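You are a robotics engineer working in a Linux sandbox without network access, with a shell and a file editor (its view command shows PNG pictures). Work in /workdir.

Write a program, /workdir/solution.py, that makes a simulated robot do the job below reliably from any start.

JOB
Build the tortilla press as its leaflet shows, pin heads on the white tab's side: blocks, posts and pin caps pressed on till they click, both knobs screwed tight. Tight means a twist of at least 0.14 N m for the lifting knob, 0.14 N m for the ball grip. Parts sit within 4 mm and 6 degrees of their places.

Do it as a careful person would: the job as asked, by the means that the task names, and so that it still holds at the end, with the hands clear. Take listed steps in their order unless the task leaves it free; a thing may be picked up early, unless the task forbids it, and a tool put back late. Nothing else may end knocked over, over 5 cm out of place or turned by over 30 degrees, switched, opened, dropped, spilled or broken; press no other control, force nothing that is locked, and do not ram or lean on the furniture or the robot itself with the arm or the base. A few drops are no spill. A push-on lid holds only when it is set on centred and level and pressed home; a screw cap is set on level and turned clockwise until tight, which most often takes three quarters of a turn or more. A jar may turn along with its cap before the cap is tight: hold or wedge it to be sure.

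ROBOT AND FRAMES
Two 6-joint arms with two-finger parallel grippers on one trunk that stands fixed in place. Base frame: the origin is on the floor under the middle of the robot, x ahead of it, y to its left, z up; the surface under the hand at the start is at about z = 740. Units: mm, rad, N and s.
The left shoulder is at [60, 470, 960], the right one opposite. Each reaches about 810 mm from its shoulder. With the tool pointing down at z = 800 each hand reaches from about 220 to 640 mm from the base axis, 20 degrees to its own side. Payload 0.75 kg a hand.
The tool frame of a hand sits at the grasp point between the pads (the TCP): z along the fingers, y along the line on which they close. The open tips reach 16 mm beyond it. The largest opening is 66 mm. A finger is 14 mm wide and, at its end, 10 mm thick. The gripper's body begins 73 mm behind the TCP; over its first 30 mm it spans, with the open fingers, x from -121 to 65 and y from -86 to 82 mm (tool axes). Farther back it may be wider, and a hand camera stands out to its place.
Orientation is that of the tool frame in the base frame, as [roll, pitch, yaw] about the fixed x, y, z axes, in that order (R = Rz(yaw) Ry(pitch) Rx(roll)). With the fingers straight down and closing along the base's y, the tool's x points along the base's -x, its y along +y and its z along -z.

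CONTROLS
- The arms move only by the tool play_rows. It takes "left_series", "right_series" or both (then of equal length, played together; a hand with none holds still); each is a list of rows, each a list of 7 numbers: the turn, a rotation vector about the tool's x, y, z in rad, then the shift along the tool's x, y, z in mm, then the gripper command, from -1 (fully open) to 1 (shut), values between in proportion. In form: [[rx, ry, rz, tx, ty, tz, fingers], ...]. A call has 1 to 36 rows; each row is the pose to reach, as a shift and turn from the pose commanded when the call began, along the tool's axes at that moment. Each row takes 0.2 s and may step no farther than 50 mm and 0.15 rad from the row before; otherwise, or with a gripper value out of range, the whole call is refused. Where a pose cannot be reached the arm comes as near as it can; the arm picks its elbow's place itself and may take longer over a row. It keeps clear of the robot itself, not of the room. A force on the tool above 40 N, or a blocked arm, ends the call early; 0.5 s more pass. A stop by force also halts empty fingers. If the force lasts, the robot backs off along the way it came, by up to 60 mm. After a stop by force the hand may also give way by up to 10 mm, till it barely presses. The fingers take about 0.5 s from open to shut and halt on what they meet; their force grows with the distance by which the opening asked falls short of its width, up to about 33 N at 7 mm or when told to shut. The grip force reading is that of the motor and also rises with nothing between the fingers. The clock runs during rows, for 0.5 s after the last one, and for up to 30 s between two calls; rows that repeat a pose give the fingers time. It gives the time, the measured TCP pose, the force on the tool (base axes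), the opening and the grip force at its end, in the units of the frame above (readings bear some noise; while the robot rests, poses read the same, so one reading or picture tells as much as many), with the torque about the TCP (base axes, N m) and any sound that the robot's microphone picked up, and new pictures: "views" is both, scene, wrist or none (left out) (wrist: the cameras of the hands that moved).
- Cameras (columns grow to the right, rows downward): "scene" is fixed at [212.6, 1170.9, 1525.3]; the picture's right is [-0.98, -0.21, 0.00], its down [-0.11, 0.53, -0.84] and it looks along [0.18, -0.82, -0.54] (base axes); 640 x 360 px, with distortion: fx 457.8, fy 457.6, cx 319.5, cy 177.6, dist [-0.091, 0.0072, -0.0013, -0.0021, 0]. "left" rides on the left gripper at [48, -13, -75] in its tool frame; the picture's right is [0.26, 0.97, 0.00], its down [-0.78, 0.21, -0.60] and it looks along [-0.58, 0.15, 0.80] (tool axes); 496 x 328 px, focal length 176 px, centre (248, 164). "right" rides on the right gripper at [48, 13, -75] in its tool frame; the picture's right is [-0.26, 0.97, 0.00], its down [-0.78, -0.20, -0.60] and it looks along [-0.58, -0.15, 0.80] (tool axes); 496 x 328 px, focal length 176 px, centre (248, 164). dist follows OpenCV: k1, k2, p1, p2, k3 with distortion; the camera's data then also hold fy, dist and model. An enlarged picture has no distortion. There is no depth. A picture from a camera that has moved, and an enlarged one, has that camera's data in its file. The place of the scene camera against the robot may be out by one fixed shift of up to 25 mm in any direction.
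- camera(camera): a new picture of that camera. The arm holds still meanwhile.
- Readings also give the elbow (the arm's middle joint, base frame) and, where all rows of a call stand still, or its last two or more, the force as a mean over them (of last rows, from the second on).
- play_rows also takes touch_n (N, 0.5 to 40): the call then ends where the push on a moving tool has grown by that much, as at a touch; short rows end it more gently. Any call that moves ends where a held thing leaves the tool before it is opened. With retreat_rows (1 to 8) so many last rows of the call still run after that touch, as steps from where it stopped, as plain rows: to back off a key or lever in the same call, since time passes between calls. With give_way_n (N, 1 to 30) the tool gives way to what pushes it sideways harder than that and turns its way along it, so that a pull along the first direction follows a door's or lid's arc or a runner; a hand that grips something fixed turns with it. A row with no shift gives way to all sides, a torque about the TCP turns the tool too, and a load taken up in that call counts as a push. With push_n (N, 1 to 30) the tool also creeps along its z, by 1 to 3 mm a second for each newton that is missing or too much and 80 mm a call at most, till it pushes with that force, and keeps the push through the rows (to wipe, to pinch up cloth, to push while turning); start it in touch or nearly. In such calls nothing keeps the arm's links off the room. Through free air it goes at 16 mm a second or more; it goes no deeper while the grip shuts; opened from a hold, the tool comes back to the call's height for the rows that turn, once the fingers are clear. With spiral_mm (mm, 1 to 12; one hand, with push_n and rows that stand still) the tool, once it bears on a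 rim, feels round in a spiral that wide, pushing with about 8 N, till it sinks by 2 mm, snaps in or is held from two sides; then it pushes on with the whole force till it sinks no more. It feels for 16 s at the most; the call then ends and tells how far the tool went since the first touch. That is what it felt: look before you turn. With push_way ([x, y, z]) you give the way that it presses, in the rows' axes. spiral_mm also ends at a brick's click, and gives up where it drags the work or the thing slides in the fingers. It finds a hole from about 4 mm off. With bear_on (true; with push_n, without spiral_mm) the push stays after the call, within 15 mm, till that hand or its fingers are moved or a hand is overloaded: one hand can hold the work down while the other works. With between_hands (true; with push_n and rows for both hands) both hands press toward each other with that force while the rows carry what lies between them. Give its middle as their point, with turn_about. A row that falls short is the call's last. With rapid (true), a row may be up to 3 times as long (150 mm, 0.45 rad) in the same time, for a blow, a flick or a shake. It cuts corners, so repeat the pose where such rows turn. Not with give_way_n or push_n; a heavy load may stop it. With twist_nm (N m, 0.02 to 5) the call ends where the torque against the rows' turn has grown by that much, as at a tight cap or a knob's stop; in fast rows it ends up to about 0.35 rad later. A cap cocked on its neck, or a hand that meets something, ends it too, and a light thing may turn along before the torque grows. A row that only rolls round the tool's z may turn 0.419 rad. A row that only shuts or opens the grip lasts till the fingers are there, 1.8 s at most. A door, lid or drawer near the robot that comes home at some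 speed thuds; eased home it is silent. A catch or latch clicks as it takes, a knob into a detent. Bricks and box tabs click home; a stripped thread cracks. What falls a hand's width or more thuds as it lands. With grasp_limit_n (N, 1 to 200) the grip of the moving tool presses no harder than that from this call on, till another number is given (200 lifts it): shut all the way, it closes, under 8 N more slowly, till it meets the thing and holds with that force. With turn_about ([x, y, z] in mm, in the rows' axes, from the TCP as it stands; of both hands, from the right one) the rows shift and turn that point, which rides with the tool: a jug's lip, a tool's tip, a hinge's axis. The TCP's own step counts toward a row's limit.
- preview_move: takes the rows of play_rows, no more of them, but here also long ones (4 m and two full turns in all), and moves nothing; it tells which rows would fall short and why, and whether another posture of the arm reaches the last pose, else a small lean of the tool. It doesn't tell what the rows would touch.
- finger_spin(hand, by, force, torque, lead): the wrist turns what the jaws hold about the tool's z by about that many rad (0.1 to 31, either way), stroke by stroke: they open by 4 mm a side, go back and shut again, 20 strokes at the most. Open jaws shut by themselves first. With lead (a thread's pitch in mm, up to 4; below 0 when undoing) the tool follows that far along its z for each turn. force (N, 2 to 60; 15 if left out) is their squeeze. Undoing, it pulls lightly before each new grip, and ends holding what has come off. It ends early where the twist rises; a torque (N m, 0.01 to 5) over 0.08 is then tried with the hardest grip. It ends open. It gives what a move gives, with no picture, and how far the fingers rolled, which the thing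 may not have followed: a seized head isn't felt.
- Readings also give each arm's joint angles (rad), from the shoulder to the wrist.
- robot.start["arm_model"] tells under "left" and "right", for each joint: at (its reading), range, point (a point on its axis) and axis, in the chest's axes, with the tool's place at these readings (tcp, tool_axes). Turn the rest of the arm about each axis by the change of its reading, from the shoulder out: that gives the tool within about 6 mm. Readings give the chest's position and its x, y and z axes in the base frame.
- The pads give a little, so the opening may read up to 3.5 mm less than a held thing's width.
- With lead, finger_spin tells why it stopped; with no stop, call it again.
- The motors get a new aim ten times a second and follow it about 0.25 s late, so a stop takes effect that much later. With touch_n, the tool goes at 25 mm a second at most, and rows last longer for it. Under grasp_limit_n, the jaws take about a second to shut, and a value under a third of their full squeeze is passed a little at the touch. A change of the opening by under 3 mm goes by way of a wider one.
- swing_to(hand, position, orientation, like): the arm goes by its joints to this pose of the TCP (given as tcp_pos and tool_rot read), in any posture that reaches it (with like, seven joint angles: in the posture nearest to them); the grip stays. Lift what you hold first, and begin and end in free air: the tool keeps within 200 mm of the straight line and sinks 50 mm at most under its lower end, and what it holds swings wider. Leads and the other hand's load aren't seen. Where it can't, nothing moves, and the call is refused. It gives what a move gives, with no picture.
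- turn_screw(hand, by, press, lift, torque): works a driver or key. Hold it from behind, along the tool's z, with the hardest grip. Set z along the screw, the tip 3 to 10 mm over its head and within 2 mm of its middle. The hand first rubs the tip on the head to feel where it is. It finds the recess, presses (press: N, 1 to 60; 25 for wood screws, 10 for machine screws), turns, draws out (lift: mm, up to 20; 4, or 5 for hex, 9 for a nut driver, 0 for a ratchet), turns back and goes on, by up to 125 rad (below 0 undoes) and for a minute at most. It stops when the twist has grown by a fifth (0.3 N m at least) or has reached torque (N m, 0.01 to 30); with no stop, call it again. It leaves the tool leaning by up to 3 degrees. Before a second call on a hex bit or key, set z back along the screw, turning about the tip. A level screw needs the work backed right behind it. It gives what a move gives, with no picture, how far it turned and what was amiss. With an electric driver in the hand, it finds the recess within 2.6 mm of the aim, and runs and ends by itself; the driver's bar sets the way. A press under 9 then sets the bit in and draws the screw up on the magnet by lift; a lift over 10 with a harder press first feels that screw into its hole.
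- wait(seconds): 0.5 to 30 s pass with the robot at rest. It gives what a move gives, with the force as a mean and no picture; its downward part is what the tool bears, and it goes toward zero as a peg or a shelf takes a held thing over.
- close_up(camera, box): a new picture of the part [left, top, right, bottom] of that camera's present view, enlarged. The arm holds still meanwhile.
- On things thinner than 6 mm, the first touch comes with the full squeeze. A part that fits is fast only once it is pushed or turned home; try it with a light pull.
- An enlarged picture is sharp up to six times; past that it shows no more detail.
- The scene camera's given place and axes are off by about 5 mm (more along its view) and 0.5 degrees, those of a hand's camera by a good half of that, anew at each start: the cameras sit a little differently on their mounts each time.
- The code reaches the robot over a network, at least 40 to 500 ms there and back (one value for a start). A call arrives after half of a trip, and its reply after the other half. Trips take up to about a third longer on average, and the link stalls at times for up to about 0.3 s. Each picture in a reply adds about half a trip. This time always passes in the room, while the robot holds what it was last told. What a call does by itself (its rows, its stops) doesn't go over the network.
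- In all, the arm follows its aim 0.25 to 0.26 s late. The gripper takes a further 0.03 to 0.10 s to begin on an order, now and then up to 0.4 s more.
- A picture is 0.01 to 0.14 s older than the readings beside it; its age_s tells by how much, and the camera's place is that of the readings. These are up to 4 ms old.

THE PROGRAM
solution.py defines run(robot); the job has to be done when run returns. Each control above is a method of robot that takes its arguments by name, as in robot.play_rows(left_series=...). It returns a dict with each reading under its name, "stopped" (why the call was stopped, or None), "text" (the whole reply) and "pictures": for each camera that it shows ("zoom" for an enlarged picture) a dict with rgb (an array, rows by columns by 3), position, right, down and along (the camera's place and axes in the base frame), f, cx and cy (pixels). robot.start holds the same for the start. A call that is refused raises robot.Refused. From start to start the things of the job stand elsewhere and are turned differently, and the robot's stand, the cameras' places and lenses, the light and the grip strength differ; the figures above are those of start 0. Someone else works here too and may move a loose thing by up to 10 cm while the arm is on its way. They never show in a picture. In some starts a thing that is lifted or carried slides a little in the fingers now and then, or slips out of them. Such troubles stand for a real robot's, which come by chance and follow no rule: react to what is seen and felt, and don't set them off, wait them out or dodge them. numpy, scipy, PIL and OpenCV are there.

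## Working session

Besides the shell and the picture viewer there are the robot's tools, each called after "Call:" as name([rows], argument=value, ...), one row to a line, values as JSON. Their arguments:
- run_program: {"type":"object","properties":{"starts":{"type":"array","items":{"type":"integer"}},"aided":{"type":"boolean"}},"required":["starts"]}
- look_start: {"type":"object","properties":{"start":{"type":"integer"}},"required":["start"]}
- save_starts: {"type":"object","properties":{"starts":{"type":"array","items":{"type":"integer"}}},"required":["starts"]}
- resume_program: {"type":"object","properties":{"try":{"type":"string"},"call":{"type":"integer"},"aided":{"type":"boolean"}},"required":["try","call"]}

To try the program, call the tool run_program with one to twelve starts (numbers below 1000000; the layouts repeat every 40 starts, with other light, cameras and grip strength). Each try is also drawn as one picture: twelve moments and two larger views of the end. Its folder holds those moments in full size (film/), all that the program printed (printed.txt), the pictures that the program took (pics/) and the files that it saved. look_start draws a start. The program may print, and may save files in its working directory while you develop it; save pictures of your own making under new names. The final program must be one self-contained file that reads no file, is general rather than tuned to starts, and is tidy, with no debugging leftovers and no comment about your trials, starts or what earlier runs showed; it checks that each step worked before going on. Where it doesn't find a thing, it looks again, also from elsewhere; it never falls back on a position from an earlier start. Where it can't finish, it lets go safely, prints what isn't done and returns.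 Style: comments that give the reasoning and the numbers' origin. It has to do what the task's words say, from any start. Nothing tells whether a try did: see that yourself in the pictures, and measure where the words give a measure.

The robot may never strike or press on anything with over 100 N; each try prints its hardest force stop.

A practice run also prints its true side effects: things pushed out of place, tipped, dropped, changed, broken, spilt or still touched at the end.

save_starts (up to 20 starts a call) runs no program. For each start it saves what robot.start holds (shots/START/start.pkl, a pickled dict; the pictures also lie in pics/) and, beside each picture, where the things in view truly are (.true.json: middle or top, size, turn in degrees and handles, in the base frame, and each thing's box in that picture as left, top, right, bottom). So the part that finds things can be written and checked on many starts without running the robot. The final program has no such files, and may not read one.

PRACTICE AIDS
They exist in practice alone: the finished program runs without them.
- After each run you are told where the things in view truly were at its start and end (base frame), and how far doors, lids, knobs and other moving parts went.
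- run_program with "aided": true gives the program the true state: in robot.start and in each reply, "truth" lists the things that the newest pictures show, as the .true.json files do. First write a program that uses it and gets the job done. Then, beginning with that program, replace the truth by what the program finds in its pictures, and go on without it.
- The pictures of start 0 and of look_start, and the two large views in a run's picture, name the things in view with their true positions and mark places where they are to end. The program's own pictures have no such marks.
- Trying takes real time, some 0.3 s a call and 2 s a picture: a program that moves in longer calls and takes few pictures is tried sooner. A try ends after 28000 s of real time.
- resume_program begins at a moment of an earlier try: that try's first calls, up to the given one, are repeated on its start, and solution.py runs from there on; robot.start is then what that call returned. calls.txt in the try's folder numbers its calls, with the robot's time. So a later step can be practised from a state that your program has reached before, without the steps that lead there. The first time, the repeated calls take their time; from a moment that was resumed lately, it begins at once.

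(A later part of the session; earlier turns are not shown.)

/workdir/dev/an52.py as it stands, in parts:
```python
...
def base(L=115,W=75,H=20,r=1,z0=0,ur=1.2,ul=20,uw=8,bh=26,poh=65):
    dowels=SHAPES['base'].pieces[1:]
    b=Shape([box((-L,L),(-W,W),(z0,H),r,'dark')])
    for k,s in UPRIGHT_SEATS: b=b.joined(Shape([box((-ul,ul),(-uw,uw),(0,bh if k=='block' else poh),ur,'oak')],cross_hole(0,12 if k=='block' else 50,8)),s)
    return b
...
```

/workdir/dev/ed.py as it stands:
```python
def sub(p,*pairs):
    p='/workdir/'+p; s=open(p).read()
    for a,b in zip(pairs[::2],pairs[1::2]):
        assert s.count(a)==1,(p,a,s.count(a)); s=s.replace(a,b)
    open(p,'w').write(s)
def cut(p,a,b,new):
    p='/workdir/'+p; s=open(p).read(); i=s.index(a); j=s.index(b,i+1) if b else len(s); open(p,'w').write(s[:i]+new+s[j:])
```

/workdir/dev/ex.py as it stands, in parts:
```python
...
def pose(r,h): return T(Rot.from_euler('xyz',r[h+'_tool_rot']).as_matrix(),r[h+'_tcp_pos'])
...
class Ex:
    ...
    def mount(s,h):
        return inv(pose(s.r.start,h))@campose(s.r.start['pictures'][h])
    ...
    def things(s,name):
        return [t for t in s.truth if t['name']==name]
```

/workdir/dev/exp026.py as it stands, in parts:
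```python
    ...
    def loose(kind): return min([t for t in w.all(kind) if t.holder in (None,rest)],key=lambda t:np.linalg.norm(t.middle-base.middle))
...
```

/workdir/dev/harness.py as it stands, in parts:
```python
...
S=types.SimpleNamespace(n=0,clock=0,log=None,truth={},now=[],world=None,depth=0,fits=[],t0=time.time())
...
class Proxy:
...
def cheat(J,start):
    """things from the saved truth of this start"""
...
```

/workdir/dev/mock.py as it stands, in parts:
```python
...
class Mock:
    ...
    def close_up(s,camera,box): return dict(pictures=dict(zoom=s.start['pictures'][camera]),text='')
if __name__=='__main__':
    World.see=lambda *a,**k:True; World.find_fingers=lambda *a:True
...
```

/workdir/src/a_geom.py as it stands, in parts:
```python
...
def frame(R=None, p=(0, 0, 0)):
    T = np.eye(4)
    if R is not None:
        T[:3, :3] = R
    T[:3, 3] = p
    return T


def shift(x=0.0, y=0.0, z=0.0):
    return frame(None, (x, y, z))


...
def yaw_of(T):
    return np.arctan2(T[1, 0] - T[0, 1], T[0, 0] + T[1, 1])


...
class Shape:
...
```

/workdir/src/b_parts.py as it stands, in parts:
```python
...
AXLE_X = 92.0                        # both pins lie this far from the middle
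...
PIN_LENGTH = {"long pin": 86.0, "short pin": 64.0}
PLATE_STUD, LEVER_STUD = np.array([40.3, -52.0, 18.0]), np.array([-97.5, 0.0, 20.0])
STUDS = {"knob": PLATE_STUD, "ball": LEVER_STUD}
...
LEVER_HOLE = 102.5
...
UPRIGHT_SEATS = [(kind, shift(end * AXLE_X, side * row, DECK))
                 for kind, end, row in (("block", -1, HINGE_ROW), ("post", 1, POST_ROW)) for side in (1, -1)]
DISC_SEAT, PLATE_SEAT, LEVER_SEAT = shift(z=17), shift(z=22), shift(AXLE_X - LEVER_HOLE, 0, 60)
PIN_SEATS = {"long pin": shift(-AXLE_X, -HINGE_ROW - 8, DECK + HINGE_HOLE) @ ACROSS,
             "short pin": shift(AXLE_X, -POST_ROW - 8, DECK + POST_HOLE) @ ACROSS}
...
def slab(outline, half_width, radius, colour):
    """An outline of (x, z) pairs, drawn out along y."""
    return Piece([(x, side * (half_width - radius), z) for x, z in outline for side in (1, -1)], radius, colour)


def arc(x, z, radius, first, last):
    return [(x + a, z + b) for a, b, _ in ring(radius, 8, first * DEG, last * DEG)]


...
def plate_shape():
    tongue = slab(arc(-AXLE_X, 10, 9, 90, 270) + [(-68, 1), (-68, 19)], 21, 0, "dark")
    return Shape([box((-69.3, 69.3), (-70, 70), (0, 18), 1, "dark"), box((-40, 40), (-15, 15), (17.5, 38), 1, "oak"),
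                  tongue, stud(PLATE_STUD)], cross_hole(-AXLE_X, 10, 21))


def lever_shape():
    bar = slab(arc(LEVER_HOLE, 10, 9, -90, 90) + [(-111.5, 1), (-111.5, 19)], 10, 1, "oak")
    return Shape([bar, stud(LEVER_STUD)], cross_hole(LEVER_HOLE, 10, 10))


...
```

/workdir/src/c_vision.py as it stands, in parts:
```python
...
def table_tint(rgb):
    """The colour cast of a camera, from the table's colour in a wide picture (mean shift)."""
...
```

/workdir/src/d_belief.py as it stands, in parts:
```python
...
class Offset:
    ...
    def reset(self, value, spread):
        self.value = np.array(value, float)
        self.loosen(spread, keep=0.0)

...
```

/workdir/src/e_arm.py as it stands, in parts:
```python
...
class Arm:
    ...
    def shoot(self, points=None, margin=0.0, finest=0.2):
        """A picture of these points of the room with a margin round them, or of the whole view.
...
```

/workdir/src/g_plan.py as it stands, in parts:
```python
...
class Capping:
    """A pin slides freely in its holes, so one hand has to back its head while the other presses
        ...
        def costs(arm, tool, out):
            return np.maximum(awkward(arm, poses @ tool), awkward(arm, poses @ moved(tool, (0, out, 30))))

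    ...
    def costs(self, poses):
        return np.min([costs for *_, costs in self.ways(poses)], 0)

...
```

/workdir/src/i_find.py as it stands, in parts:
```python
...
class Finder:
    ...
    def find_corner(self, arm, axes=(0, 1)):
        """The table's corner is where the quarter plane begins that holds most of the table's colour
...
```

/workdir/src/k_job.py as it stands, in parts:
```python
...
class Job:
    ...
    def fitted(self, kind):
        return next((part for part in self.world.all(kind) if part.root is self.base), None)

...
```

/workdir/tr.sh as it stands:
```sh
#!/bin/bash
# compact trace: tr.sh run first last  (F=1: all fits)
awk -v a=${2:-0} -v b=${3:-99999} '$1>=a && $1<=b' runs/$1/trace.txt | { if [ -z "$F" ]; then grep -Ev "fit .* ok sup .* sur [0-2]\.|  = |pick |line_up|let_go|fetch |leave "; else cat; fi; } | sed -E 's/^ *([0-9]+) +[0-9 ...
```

View /workdir/runs/030_start5/film.png

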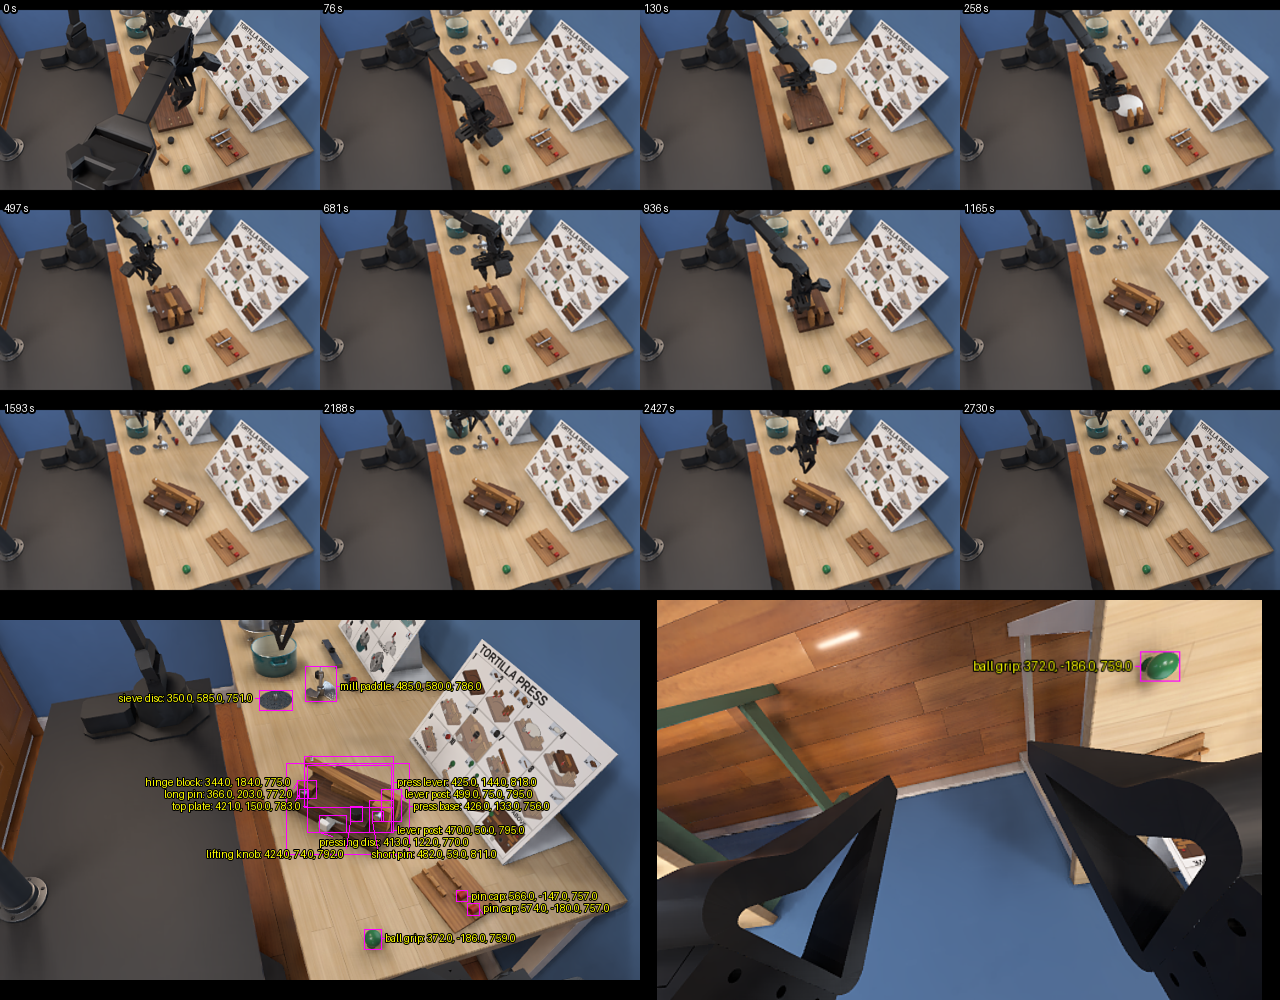

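```bash
cd /workdir; python3 - <<'E'
import sys; sys.path.insert(0,'dev')
from ed import *
sub('src/b_parts.py','''    tongue = slab(arc(-AXLE_X, 10, 9, 90, 270) + [(-68, 1), (-68, 19)], 21, 0, "dark")
    return Shape([box((-69.3, 69.3), (-70, 70), (0, 18), 1, "dark"), box((-40, 40), (-15, 15), (17.5, 38), 1, "oak"),
''','''    tongue = slab(arc(-AXLE_X, 10, 8.2, 90, 270) + [(-67, 1.8), (-67, 18.2)], 21, 0, "dark")
    return Shape([box((-68.8, 68.8), (-70, 70), (0, 17.8), 2.2, "dark"), box((-39.6, 39.6), (-14.85, 14.85), (17, 37.6), 0.8, "oak"),
''','np.array([40.3, -52.0, 18.0]), np.array([-97.5, 0.0, 20.0])','np.array([40.0, -51.9, 18.0]), np.array([-97.3, 0.0, 20.0])',
'slab(arc(LEVER_HOLE, 10, 9, -90, 90) + [(-111.5, 1), (-111.5, 19)], 10, 1, "oak")','slab(arc(LEVER_HOLE, 10, 9.9, -90, 90) + [(-112.2, 0.1), (-112.2, 19.9)], 9.9, 0, "oak")')
E
cat > dev/an53.py <<'E'
from mock import *
def assembled(n,corner=None):
    S.truth={}; S.log=open('/dev/null','w'); J=Job(Proxy(Mock(n))); S.world=J.world; cheat(J,n); w=J.world
    a=w.arms[1]; a.tint=table_tint(a.shoot().rgb); J.finder.find_corner(a)
    for k,(kind,seat) in enumerate(UPRIGHT_SEATS):
        p=w.all(kind)[0]; w.things.remove(p); p.holder=J.base; p.place.reset(seat,0*np.eye(6)); J.uprights[k]=p
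    J.mount()
    def put(kind,holder,seat): p=w.all(kind)[0]; p.holder=holder; p.place.reset(seat,0*np.eye(6)); return p
    put('disc',J.base,DISC_SEAT); pl=put('plate',J.base,PLATE_SEAT); put('lever',J.base,LEVER_SEAT); put('knob',pl,shift(*PLATE_STUD))
    for k in PIN_LENGTH: put(k,J.base,PIN_SEATS[k])
    return J
if __name__=='__main__':
    for n in range(20):
        J=assembled(n); w=J.world; print(n,'corner',w.corner,'base',J.base.pose[:2,3].round(),round(yaw_of(J.base.pose)/DEG),'rest',w.all('rest')[0].pose[:2,3].round(),'ball',w.all('ball')[0].pose[:2,3].round(),end=' ')
        print([round(float(Capping(J.planner,J.fitted(k),J.loose('cap')[0]).costs(J.base.pose)),1) for k in PIN_LENGTH])
    J=assembled(0)
    for kind in PIN_LENGTH:
        C=Capping(J.planner,J.fitted(kind),J.loose('cap')[0]); sx=PIN_SEATS[kind][0,3]
        for yaw in (-120,-105,-90,-75,-60,-45,45,60,75,90,105,120):
            out=''
            for y in range(0,241,30):
                poses=np.array([frame(rot(yaw*DEG*Z),(x,y,742))@shift(-sx) for x in range(320,441,30)])
                c=C.costs(poses); out+=' '+'/'.join('--' if not np.isfinite(v) else f'{v:2.0f}' for v in c[[0,2,4]])+' '
            print(kind[:5],f'{yaw:4d}',out)
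E
cd dev; python3 an53.py
```

```text
0 corner [ 245. -254.] base [390. 134.] -94 rest [529. -99.] ball [ 429. -183.] [inf, 1.8]
1 corner [ 305. -239.] base [401. 105.] -91 rest [ 525. -110.] ball [ 532. -211.] [inf, inf]
2 corner [ 245. -227.] base [405.  98.] -91 rest [ 525. -110.] ball [ 436. -188.] [inf, inf]
3 corner [ 248. -245.] base [406. 100.] -91 rest [ 537. -112.] ball [380. -95.] [inf, inf]
4 corner [ 233. -245.] base [428. 129.] 93 rest [ 492. -102.] ball [ 361. -193.] [0.9, inf]
5 corner [ 257. -239.] base [395. 115.] -90 rest [ 561. -129.] ball [ 372. -186.] [inf, 3.6]
6 corner [ 260. -260.] base [378. 107.] -90 rest [ 494. -111.] ball [ 320. -209.] [inf, 2.7]
7 corner [ 230. -245.] base [418. 113.] -92 rest [ 525. -110.] ball [ 492. -212.] [inf, inf]
8 corner [ 269. -251.] base [357. 122.] 90 rest [551. -99.] ball [ 649. -183.] [0.6, inf]
9 corner [ 254. -251.] base [427. 119.] -89 rest [ 502. -100.] ball [ 393. -217.] [inf, inf]
10 corner [ 278. -251.] base [451. 108.] -92 rest [ 584. -131.] ball [370. -89.] [inf, inf]
11 corner [ 260. -260.] base [354.  96.] -94 rest [582. -95.] ball [383. -74.] [inf, 5.3]
12 corner [ 200. -308.] base [352.  48.] -92 rest [ 440. -165.] ball [ 662. -153.] [0.3, 1.7]
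13 corner [ 281. -206.] base [379. 157.] -101 rest [525. -60.] ball [ 537. -161.] [inf, 1.5]
14 corner [ 233. -131.] base [353. 224.] -85 rest [495.   7.] ball [589. -65.] [inf, 0.6]
15 corner [ 215. -224.] base [352. 147.] -85 rest [475. -60.] ball [579. -60.] [inf, 1.1]
16 corner [ 254. -152.] base [395. 215.] -90 rest [545. -18.] ball [355. -73.] [inf, 0.6]
17 corner [ 302. -263.] base [372. 122.] -91 rest [ 527. -104.] ball [ 321. -204.] [inf, 1.7]
18 corner [305. -98.] base [421. 276.] -90 rest [575.  40.] ball [644. -74.] [inf, 1.2]
19 corner [ 242. -266.] base [435. 104.] -95 rest [ 525. -110.] ball [ 319. -134.] [inf, inf]
long  -120   0/ 2/--   1/--/--   4/--/--  --/ 4/--  --/--/--  --/--/--  --/--/--  --/--/--  --/--/-- 
long  -105   3/--/--  --/--/--   3/ 3/--  --/ 1/--  --/ 1/ 7  --/ 2/--  --/--/--  --/--/--  --/--/-- 
long   -90   3/ 6/--   1/ 2/--   1/ 1/--   2/ 1/ 3  --/ 0/ 2  --/ 0/ 3  --/--/--  --/--/--  --/--/-- 
long   -75   1/ 1/--   1/ 1/ 4   0/ 1/ 2   1/ 0/ 1   1/ 0/ 1   1/ 0/ 1   2/ 1/--  --/--/--  --/--/-- 
long   -60   0/ 1/ 2   0/ 0/ 1   0/ 0/ 1   0/ 0/ 1   0/ 0/ 0   0/ 0/ 1   0/ 1/ 2   1/ 3/--  --/--/-- 
long   -45   0/ 0/ 1   0/ 0/ 1   0/ 0/ 0   0/ 0/ 0   0/ 0/ 0   0/ 0/ 0   0/ 0/ 1   2/ 1/ 2  --/ 3/-- 
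long    45  --/ 1/ 1  --/ 1/ 1  --/ 1/ 1  --/ 1/ 2  --/ 2/ 2  --/ 2/ 3  --/ 2/--  --/ 4/--  --/--/-- 
long    60  --/ 0/ 0  --/ 0/ 1  --/ 0/ 1  --/ 0/ 2  --/ 1/ 2  --/ 1/ 4  --/ 4/--  --/--/--  --/--/-- 
long    75  --/ 0/ 1  --/ 0/ 1  --/ 1/ 1  --/ 1/ 1  --/ 1/ 4  --/ 2/--  --/--/--  --/--/--  --/--/-- 
long    90  --/ 1/ 1  --/ 0/ 1  --/ 1/ 1  --/ 1/ 2  --/ 1/ 3  --/ 4/--  --/--/--  --/--/--  --/--/-- 
long   105  --/ 0/ 1  --/ 0/ 1  --/ 0/ 1  --/ 0/ 1  --/ 1/ 1  --/ 2/ 2  --/ 3/ 6  --/--/--  --/--/-- 
long   120   3/ 0/ 0   3/ 0/ 0   2/ 0/ 0   2/ 0/ 0   1/ 0/ 1   1/ 1/ 1   1/ 1/ 2   4/ 2/ 6  --/--/-- 
short -120   1/ 1/ 2   1/ 1/--   2/ 2/--   2/ 3/--   5/ 1/--  --/ 3/--  --/10/--  --/--/--  --/--/-- 
short -105   2/ 2/--   2/ 3/--   2/ 2/--   1/ 2/--   1/ 1/ 4   1/ 1/ 2   4/ 2/--  --/--/--  --/--/-- 
short  -90   3/ 5/--   2/ 2/--   1/ 2/--   1/ 1/ 3   1/ 1/ 2   1/ 1/ 2   1/ 1/ 2   2/ 2/--  --/--/-- 
short  -75   2/ 2/--   1/ 2/ 4   1/ 1/ 2   1/ 1/ 1   1/ 1/ 2   1/ 1/ 1   1/ 1/ 1   2/ 1/--  --/--/-- 
short  -60   1/ 1/ 2   1/ 0/ 1   1/ 0/ 1   1/ 0/ 1   1/ 0/ 1   1/ 1/ 1   1/ 1/ 1   1/ 1/ 2   1/ 3/-- 
short  -45   1/ 1/ 2   1/ 0/ 2   1/ 0/ 1   1/ 0/ 1   1/ 0/ 1   1/ 0/ 1   1/ 1/ 1   1/ 1/ 2   1/ 2/-- 
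short   45   1/ 1/ 2   1/ 1/ 2   1/ 2/ 2   1/ 2/ 2   2/ 2/ 2   2/ 2/ 2   2/ 2/--   2/ 4/--   4/--/-- 
short   60   0/ 1/ 1   1/ 1/ 1   1/ 1/ 1   1/ 1/ 2   1/ 1/ 3   1/ 1/ 5   1/ 5/--   3/--/--  --/--/-- 
short   75   1/ 1/ 1   1/ 1/ 1   1/ 1/ 1   1/ 1/ 1   1/ 1/ 3   2/ 2/--  --/--/--  --/--/--  --/--/-- 
short   90   1/ 1/ 1   1/ 1/ 1   1/ 1/ 1   1/ 1/ 2   1/ 2/ 3   1/ 5/--  --/--/--  --/--/--  --/--/-- 
short  105   1/ 1/ 1   1/ 1/ 1   0/ 1/ 1   1/ 1/ 1   1/ 1/ 2   2/ 2/ 2   2/ 3/--  --/--/--  --/--/-- 
short  120   0/ 1/ 1   0/ 1/ 1   0/ 0/ 1   0/ 1/ 1   1/ 1/ 1   1/ 1/ 1   2/ 2/ 3   2/ 3/--   6/--/-- 
```

```bash
cd /workdir; ./tr.sh 030_start8 335 400 | cut -c1-175 | grep -v "travel\|fingers\|overlook\|= left\|= right"; ./tr.sh 030_start8 715 775 | cut -c1-175 | grep -v "travel\|fingers\|overlook\|= left\|= right\|stops so far.*N$"
```

```text
335 close_in right [470.7 12.8 764] None 0.6/0.7/0.5 [-0.3 -0.6 -0.7] F [-3.8 -3.5 2]
336 glide right [470.7 12.8 755] left [0.1 1.3 -1.8] F [-9 -9.6 5.9] 
337 truth long pin [491,61,747] 159.0 93 [734,759]
338 glide right [469 12.7 812.4] left [-0.3 -0.5 0.3] F [0.6 0.1 -6] 
339 plan long pin19 8.9 left width 17 1.5/26 > 3.7/24 [410.2 28.8 773.4] cpu 0.2
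339 grasp long pin19 Hold
342 fit long pin ok sup 0.48 sur 5.4 det 0.44 n 153 d [1.1 3 -1.8] [0.3 -1.8 -0.4]
343 close_in left [477 22.9 779.9] None 2.4/-3.2/0.4 [2.3 -0.6 3.2] F [0.7 -0.7 2.7]
346 close_in left [477 23 780] None 1.2/-4.4/0.5 0.8/-0.5/0.3 [0.5 -0.6 0.5] F [-8.1 8 3.1]
347 glide left [477 23 757] left [-0.2 0 -1.5] F [-10.2 8.6 4.2] 
348 truth long pin [491,60,746] 160.0 93 [734,759]
349 glide left [477.4 22.8 788.1] left [-0.5 0.5 -0.8] F [1.7 -2.3 -6.1] 
355 close_in left [490.8 29.4 786.2] None 0.8/0.9/0.3 [-0.9 0.7 0.3] F [3.9 -5.2 -6.6]
357 enter Fitting 8 (2 2)
360 close_in left [485.8 29.3 786.4] None 2.8/0.5/0.4 1.9/0.5/0.2 0.4/-0.2/0.1 [0.2 0.4 -0.1] F [5.9 -7.2 -5.1]
361 glide left [474.8 29.4 786.4] left [-1.1 0.6 0.7] F [9.7 -13.2 -5.6] miss [-0.6 0.8 -79.1] turn [-0 -0 -0.3]
363 glide left [465 29.3 786.1] left [-0.9 0.4 0.4] F [9.5 -12.4 -5.8] miss [-0.9 0.8 -68.7] turn [0 -0.2 -0.1]
365 glide left [455.1 28.6 786.2] left [-0.9 -0.3 1.1] F [9.2 -13.6 -6.2] miss [-0.9 1.3 -59] turn [0 -0.3 -0.3]
367 glide left [444.9 29.3 786.3] left [-0.4 0.6 1.1] F [8.5 -12.7 -5] miss [-1.7 1.6 -48.3] turn [-0.1 -0.2 -0.2]
369 glide left [434.2 29.4 786.3] left [-0.5 0.5 1.3] F [5.9 -6.9 -6.6] miss [-1.3 2 -38.1] turn [-0.3 -0.1 0.1]
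371 truth base [353,123,756] 88.0 0 [740,772]
371 truth disc [371,121,770] 88.0 0 [759,781]
371 truth plate [352,106,783] 88.0 0 [764,802]
371 truth block [320,32,775] -93.0 0 [762,788]
371 truth block [380,30,775] 88.0 0 [762,788]
371 truth post [338,215,795] -92.0 0 [762,827]
371 truth post [375,214,795] 88.0 0 [762,827]
371 glide left [424.1 29.4 786.4] left [-2.3 -0.6 1.7] F [9.5 -14.3 -9.2] miss [-0.6 2 -29.3] turn [-0.1 -0.5 -0.1]
372 fit base ok sup 0.73 sur 3.5 det 0.73 n 180 d [1 4 0] [-0 -0 -1.6]
373 glide left [430.7 27.2 784.8] left [2.8 1.2 0] F [-8.1 11.3 3.2] miss [-1.6 1.7 -37.4] turn [-0 0.6 -0.8]
374 truth base [352,123,756] 87.0 0 [740,772]
374 truth disc [369,121,770] 88.0 0 [759,781]
374 truth plate [350,107,783] 87.0 0 [764,802]
374 truth block [318,32,775] -93.0 0 [762,788]
374 truth block [377,30,775] 87.0 2 [762,789]
374 truth post [337,216,795] -93.0 0 [762,827]
374 > play_rows {} heard: pop
374 glide left [417 27.7 784.9] left [0.2 0.4 0] F [6.6 -10.7 -5.3] miss [-1.4 2.3 -26.3] turn [-0.4 0.2 -0]
376 truth plate [350,107,784] 88.0 0 [764,803]
376 truth block [378,30,777] 89.0 2 [763,790]
376 glide left [406.4 28.6 786.5] left [-4 -1.2 0.4] F [8.2 -13.5 -6.9] miss [0.1 0.7 -22.8] turn [-0.1 -0.6 0.2]
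377 truth block [377,30,777] 89.0 2 [763,790]
378 truth plate [350,108,784] 88.0 1 [764,804]
378 truth block [378,30,777] 89.0 4 [763,792]
378 glide left [405.6 28.6 786.5] left [-3.9 -1.5 0.4] F [5.9 -6.8 -7.8] miss [0.1 1 -21.9] turn [-0.4 -0.7 0.4]
380 truth plate [353,105,784] 87.0 1 [763,805]
380 truth block [378,29,778] 87.0 5 [763,793]
380 glide left [413.9 30 786.5] left [2.4 3.9 0.2] F [-7.1 10.5 1.5] miss [-1.6 0.5 -23.9] turn [-0.1 0.6 0]
381 truth plate [351,108,784] 87.0 1 [763,804]
381 truth block [378,31,777] 88.0 4 [763,792]
381 glide left [405.8 30.4 786.5] left [-3 0.3 0.6] F [7.9 -14.2 -7.3] miss [0.6 1 -21.1] turn [-0.2 -0.4 0.4]
383 truth plate [353,106,784] 87.0 1 [763,805]
383 glide left [412.8 27.6 788.1] left [1.8 0.8 1.6] F [-5.1 9.3 0.6] miss [-1.3 0.4 -23.7] turn [-0.2 0.5 -0.1]
384 truth block [378,31,778] 88.0 7 [762,793]
384 glide left [405.4 27.9 788.1] left [-2.5 -2.5 1.7] F [8.2 -11.8 -8] miss [0.5 0.3 -20.4] turn [-0.1 -0.6 -0.1]
386 truth plate [349,109,783] 89.0 0 [764,802]
386 truth long pin [370,31,773] -92.0 90 [763,784]
386 truth block [378,30,776] 88.0 0 [763,789]
387 glide left [404.7 27.1 838.6] left [0.9 2.3 -1.2] F [2.7 -3.6 -5.6] 
387 push_home long pin19
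387 reach Hold base8 [0 1 0]
390 close_in left [438.5 29 785.7] None 1.0/-0.3/0.5 [0.3 0.1 1] F [9.7 -10 -4]
392 close_in left [431.7 29.3 785.7] None 1.1/1.1/0.1 [-1.1 -0 -1.1] F [8.4 -8.7 -3.3]
393 truth long pin [349,32,773] -91.0 91 [762,785]
393 truth block [378,30,776] 89.0 1 [763,790]
393 glide left [404.9 30.5 785.8] left [-1.8 -1 -0.1] F [7.9 -9.5 -4.7] 
394 truth block [378,30,776] 89.0 0 [763,789]
394 glide left [418.4 29.9 785.7] left [-1.4 1.1 1] F [-6.6 8 2.7] 
395 glide left [419.8 28.7 844.7] left [-0.3 1.1 -0.9] F [1.3 -1.6 -4.3] 
397 review 
717 close_in right [307.5 -56 769.8] None 0.5/2.1/0.2 [-0.2 -0.5 -2.1] F [1.2 1.7 2.7]
718 glide right [307.5 -56 760.8] left [0.6 -1 0.1] F [0.2 0.9 5.3] 
719 truth short pin [338,-37,747] 119.0 94 [734,759]
720 glide right [306.3 -55.1 815] left [0.8 -1.5 -0.6] F [1.9 2.5 -5.5] 
721 plan short pin20 2.8 left width 17 0.7/8 > 1.1/12 [401.8 212.4 812.1] cpu 0.2
721 grasp short pin20 Hold
724 fit short pin ok sup 0.60 sur 3.2 det 0.56 n 210 d [2.1 1.2 0.3] [0.3 -1 -0.3]
725 !! Trouble("something is in the hand's way") 
725 !! Trouble("something is in the hand's way") 
725 #### TROUBLE Trouble("something is in the hand's way") close_in:253 < straddle:67 < grasp:75 < pick:90 < fetch:138 < thread:257 < pin:247
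725 recover 
725 withdraw left
726 glide left [312.8 -55.1 837.8] left [-5.2 5.3 -9.1] F [5.9 -15.3 -3.2] 
726 withdraw right
726 search fallen=True
726 review 
730 fit plate ok sup 0.71 sur 3.5 det 0.74 n 312 d [0.1 -0.2 -0.8] [0.2 0.1 -0.1]
732 #### step pin short pin lever
732 slide_true lever (102.50 0 0) (1.30 2)
732 thread short pin -0.42
732 plan short pin20 3.0 left width 17 0.9/8 > 1.1/12 [401.2 211.5 812.1] cpu 0.3
732 grasp short pin20 Hold
736 close_in left [307.2 -55.4 778.6] None 6.8/3.9/0.7 2.5/-0.7/0.3 [-2.2 1.2 0.7] F [3.1 -5.2 1.5]
741 close_in left [307.3 -55.4 778.6] None 2.9/3.6/0.5 1.4/0.6/0.2 1.5/-0.7/0.1 0.6/-1.1/0.2 [-0.6 -0.3 1.1] F [-3.3 7.5 2.3]
742 glide left [307.3 -55.4 759.6] left [-0.3 -0.1 1.4] F [-3.5 8.3 3] 
744 glide left [307.5 -55.4 787.7] left [0.7 -1.3 1.3] F [1.9 -4.2 -5.7] 
750 close_in left [464.8 208.6 821.1] None 2.2/-7.0/0.6 2.4/-5.2/0.7 [5.1 -2.3 1.3] F [9.2 -4.8 -4.4]
752 enter Fitting 8 (2 2)
754 close_in left [459.8 209 821] None 0.8/-2.5/0.5 0.4/-1.5/0.4 [1.5 0.1 -0.3] F [9.8 -5.8 -4.8]
755 glide left [448.8 209.5 821] left [0.9 0.1 1] F [10.4 -6.4 -4.5] miss [-0.2 0.5 -55.1] turn [0.3 0 -0.1]
757 truth post [375,214,796] 88.0 1 [763,829]
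757 glide left [437.1 210.1 820.7] left [-0 -0.4 -0.5] F [10 -5.5 -3.3] miss [0 -0.4 -44.3] turn [0.1 -0.3 -0.1]
759 truth lever [351,114,818] 88.0 0 [802,834]
759 truth post [375,214,796] 88.0 0 [763,829]
759 glide left [426.1 210.5 820.8] left [0.5 -1 -0.2] F [9.5 -6.8 -2.7] miss [0.2 -0.1 -32.7] turn [0.1 -0.3 -0]
761 glide left [414.5 210.7 820.9] left [2 -0.6 0.2] F [9.5 -6 -3.4] miss [-0 0.2 -19.8] turn [0.1 -0.2 0]
763 truth lever [352,114,818] 88.0 0 [802,834]
763 truth short pin [378,215,813] -92.0 89 [802,823]
764 glide left [412.4 210.9 870.9] left [0.4 0.8 -1.1] F [1.4 -1.3 -5.3] 
764 push_home short pin20
764 reach Hold base8 [0 1 0]
767 close_in left [437.8 209.6 823.2] None 0.4/-0.2/0.2 [0.2 0.2 0.4] F [7.9 -5.2 -2.9]
769 close_in left [430.8 210 823.2] None 0.6/-0.8/0.2 [0.8 0.4 0.3] F [7.9 -5.3 -3.1]
770 truth short pin [356,216,812] -92.0 91 [801,823]
770 truth post [375,214,796] 87.0 1 [763,829]
770 glide left [404.4 211.2 823.2] left [-0.4 -0.6 -1.4] F [7.8 -6.2 -2.5] 
771 truth short pin [357,215,812] -93.0 90 [802,823]
771 truth post [375,214,796] 87.0 0 [763,828]
771 glide left [417.9 210.6 823.2] left [-2 -0.9 -2.5] F [-6.1 3.7 1.3] 
772 truth lever [350,114,818] 88.0 0 [802,834]
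772 truth short pin [356,216,812] -92.0 90 [802,823]
772 truth post [336,216,795] -92.0 0 [762,827]
772 truth post [374,214,796] 89.0 0 [763,828]
772 truth knob [412,158,792] -154.0 0 [782,802]
772 glide left [419.9 211.5 885.7] left [-0.8 -1.2 -2.1] F [1.1 -1.1 -5.6] 
774 review 
```

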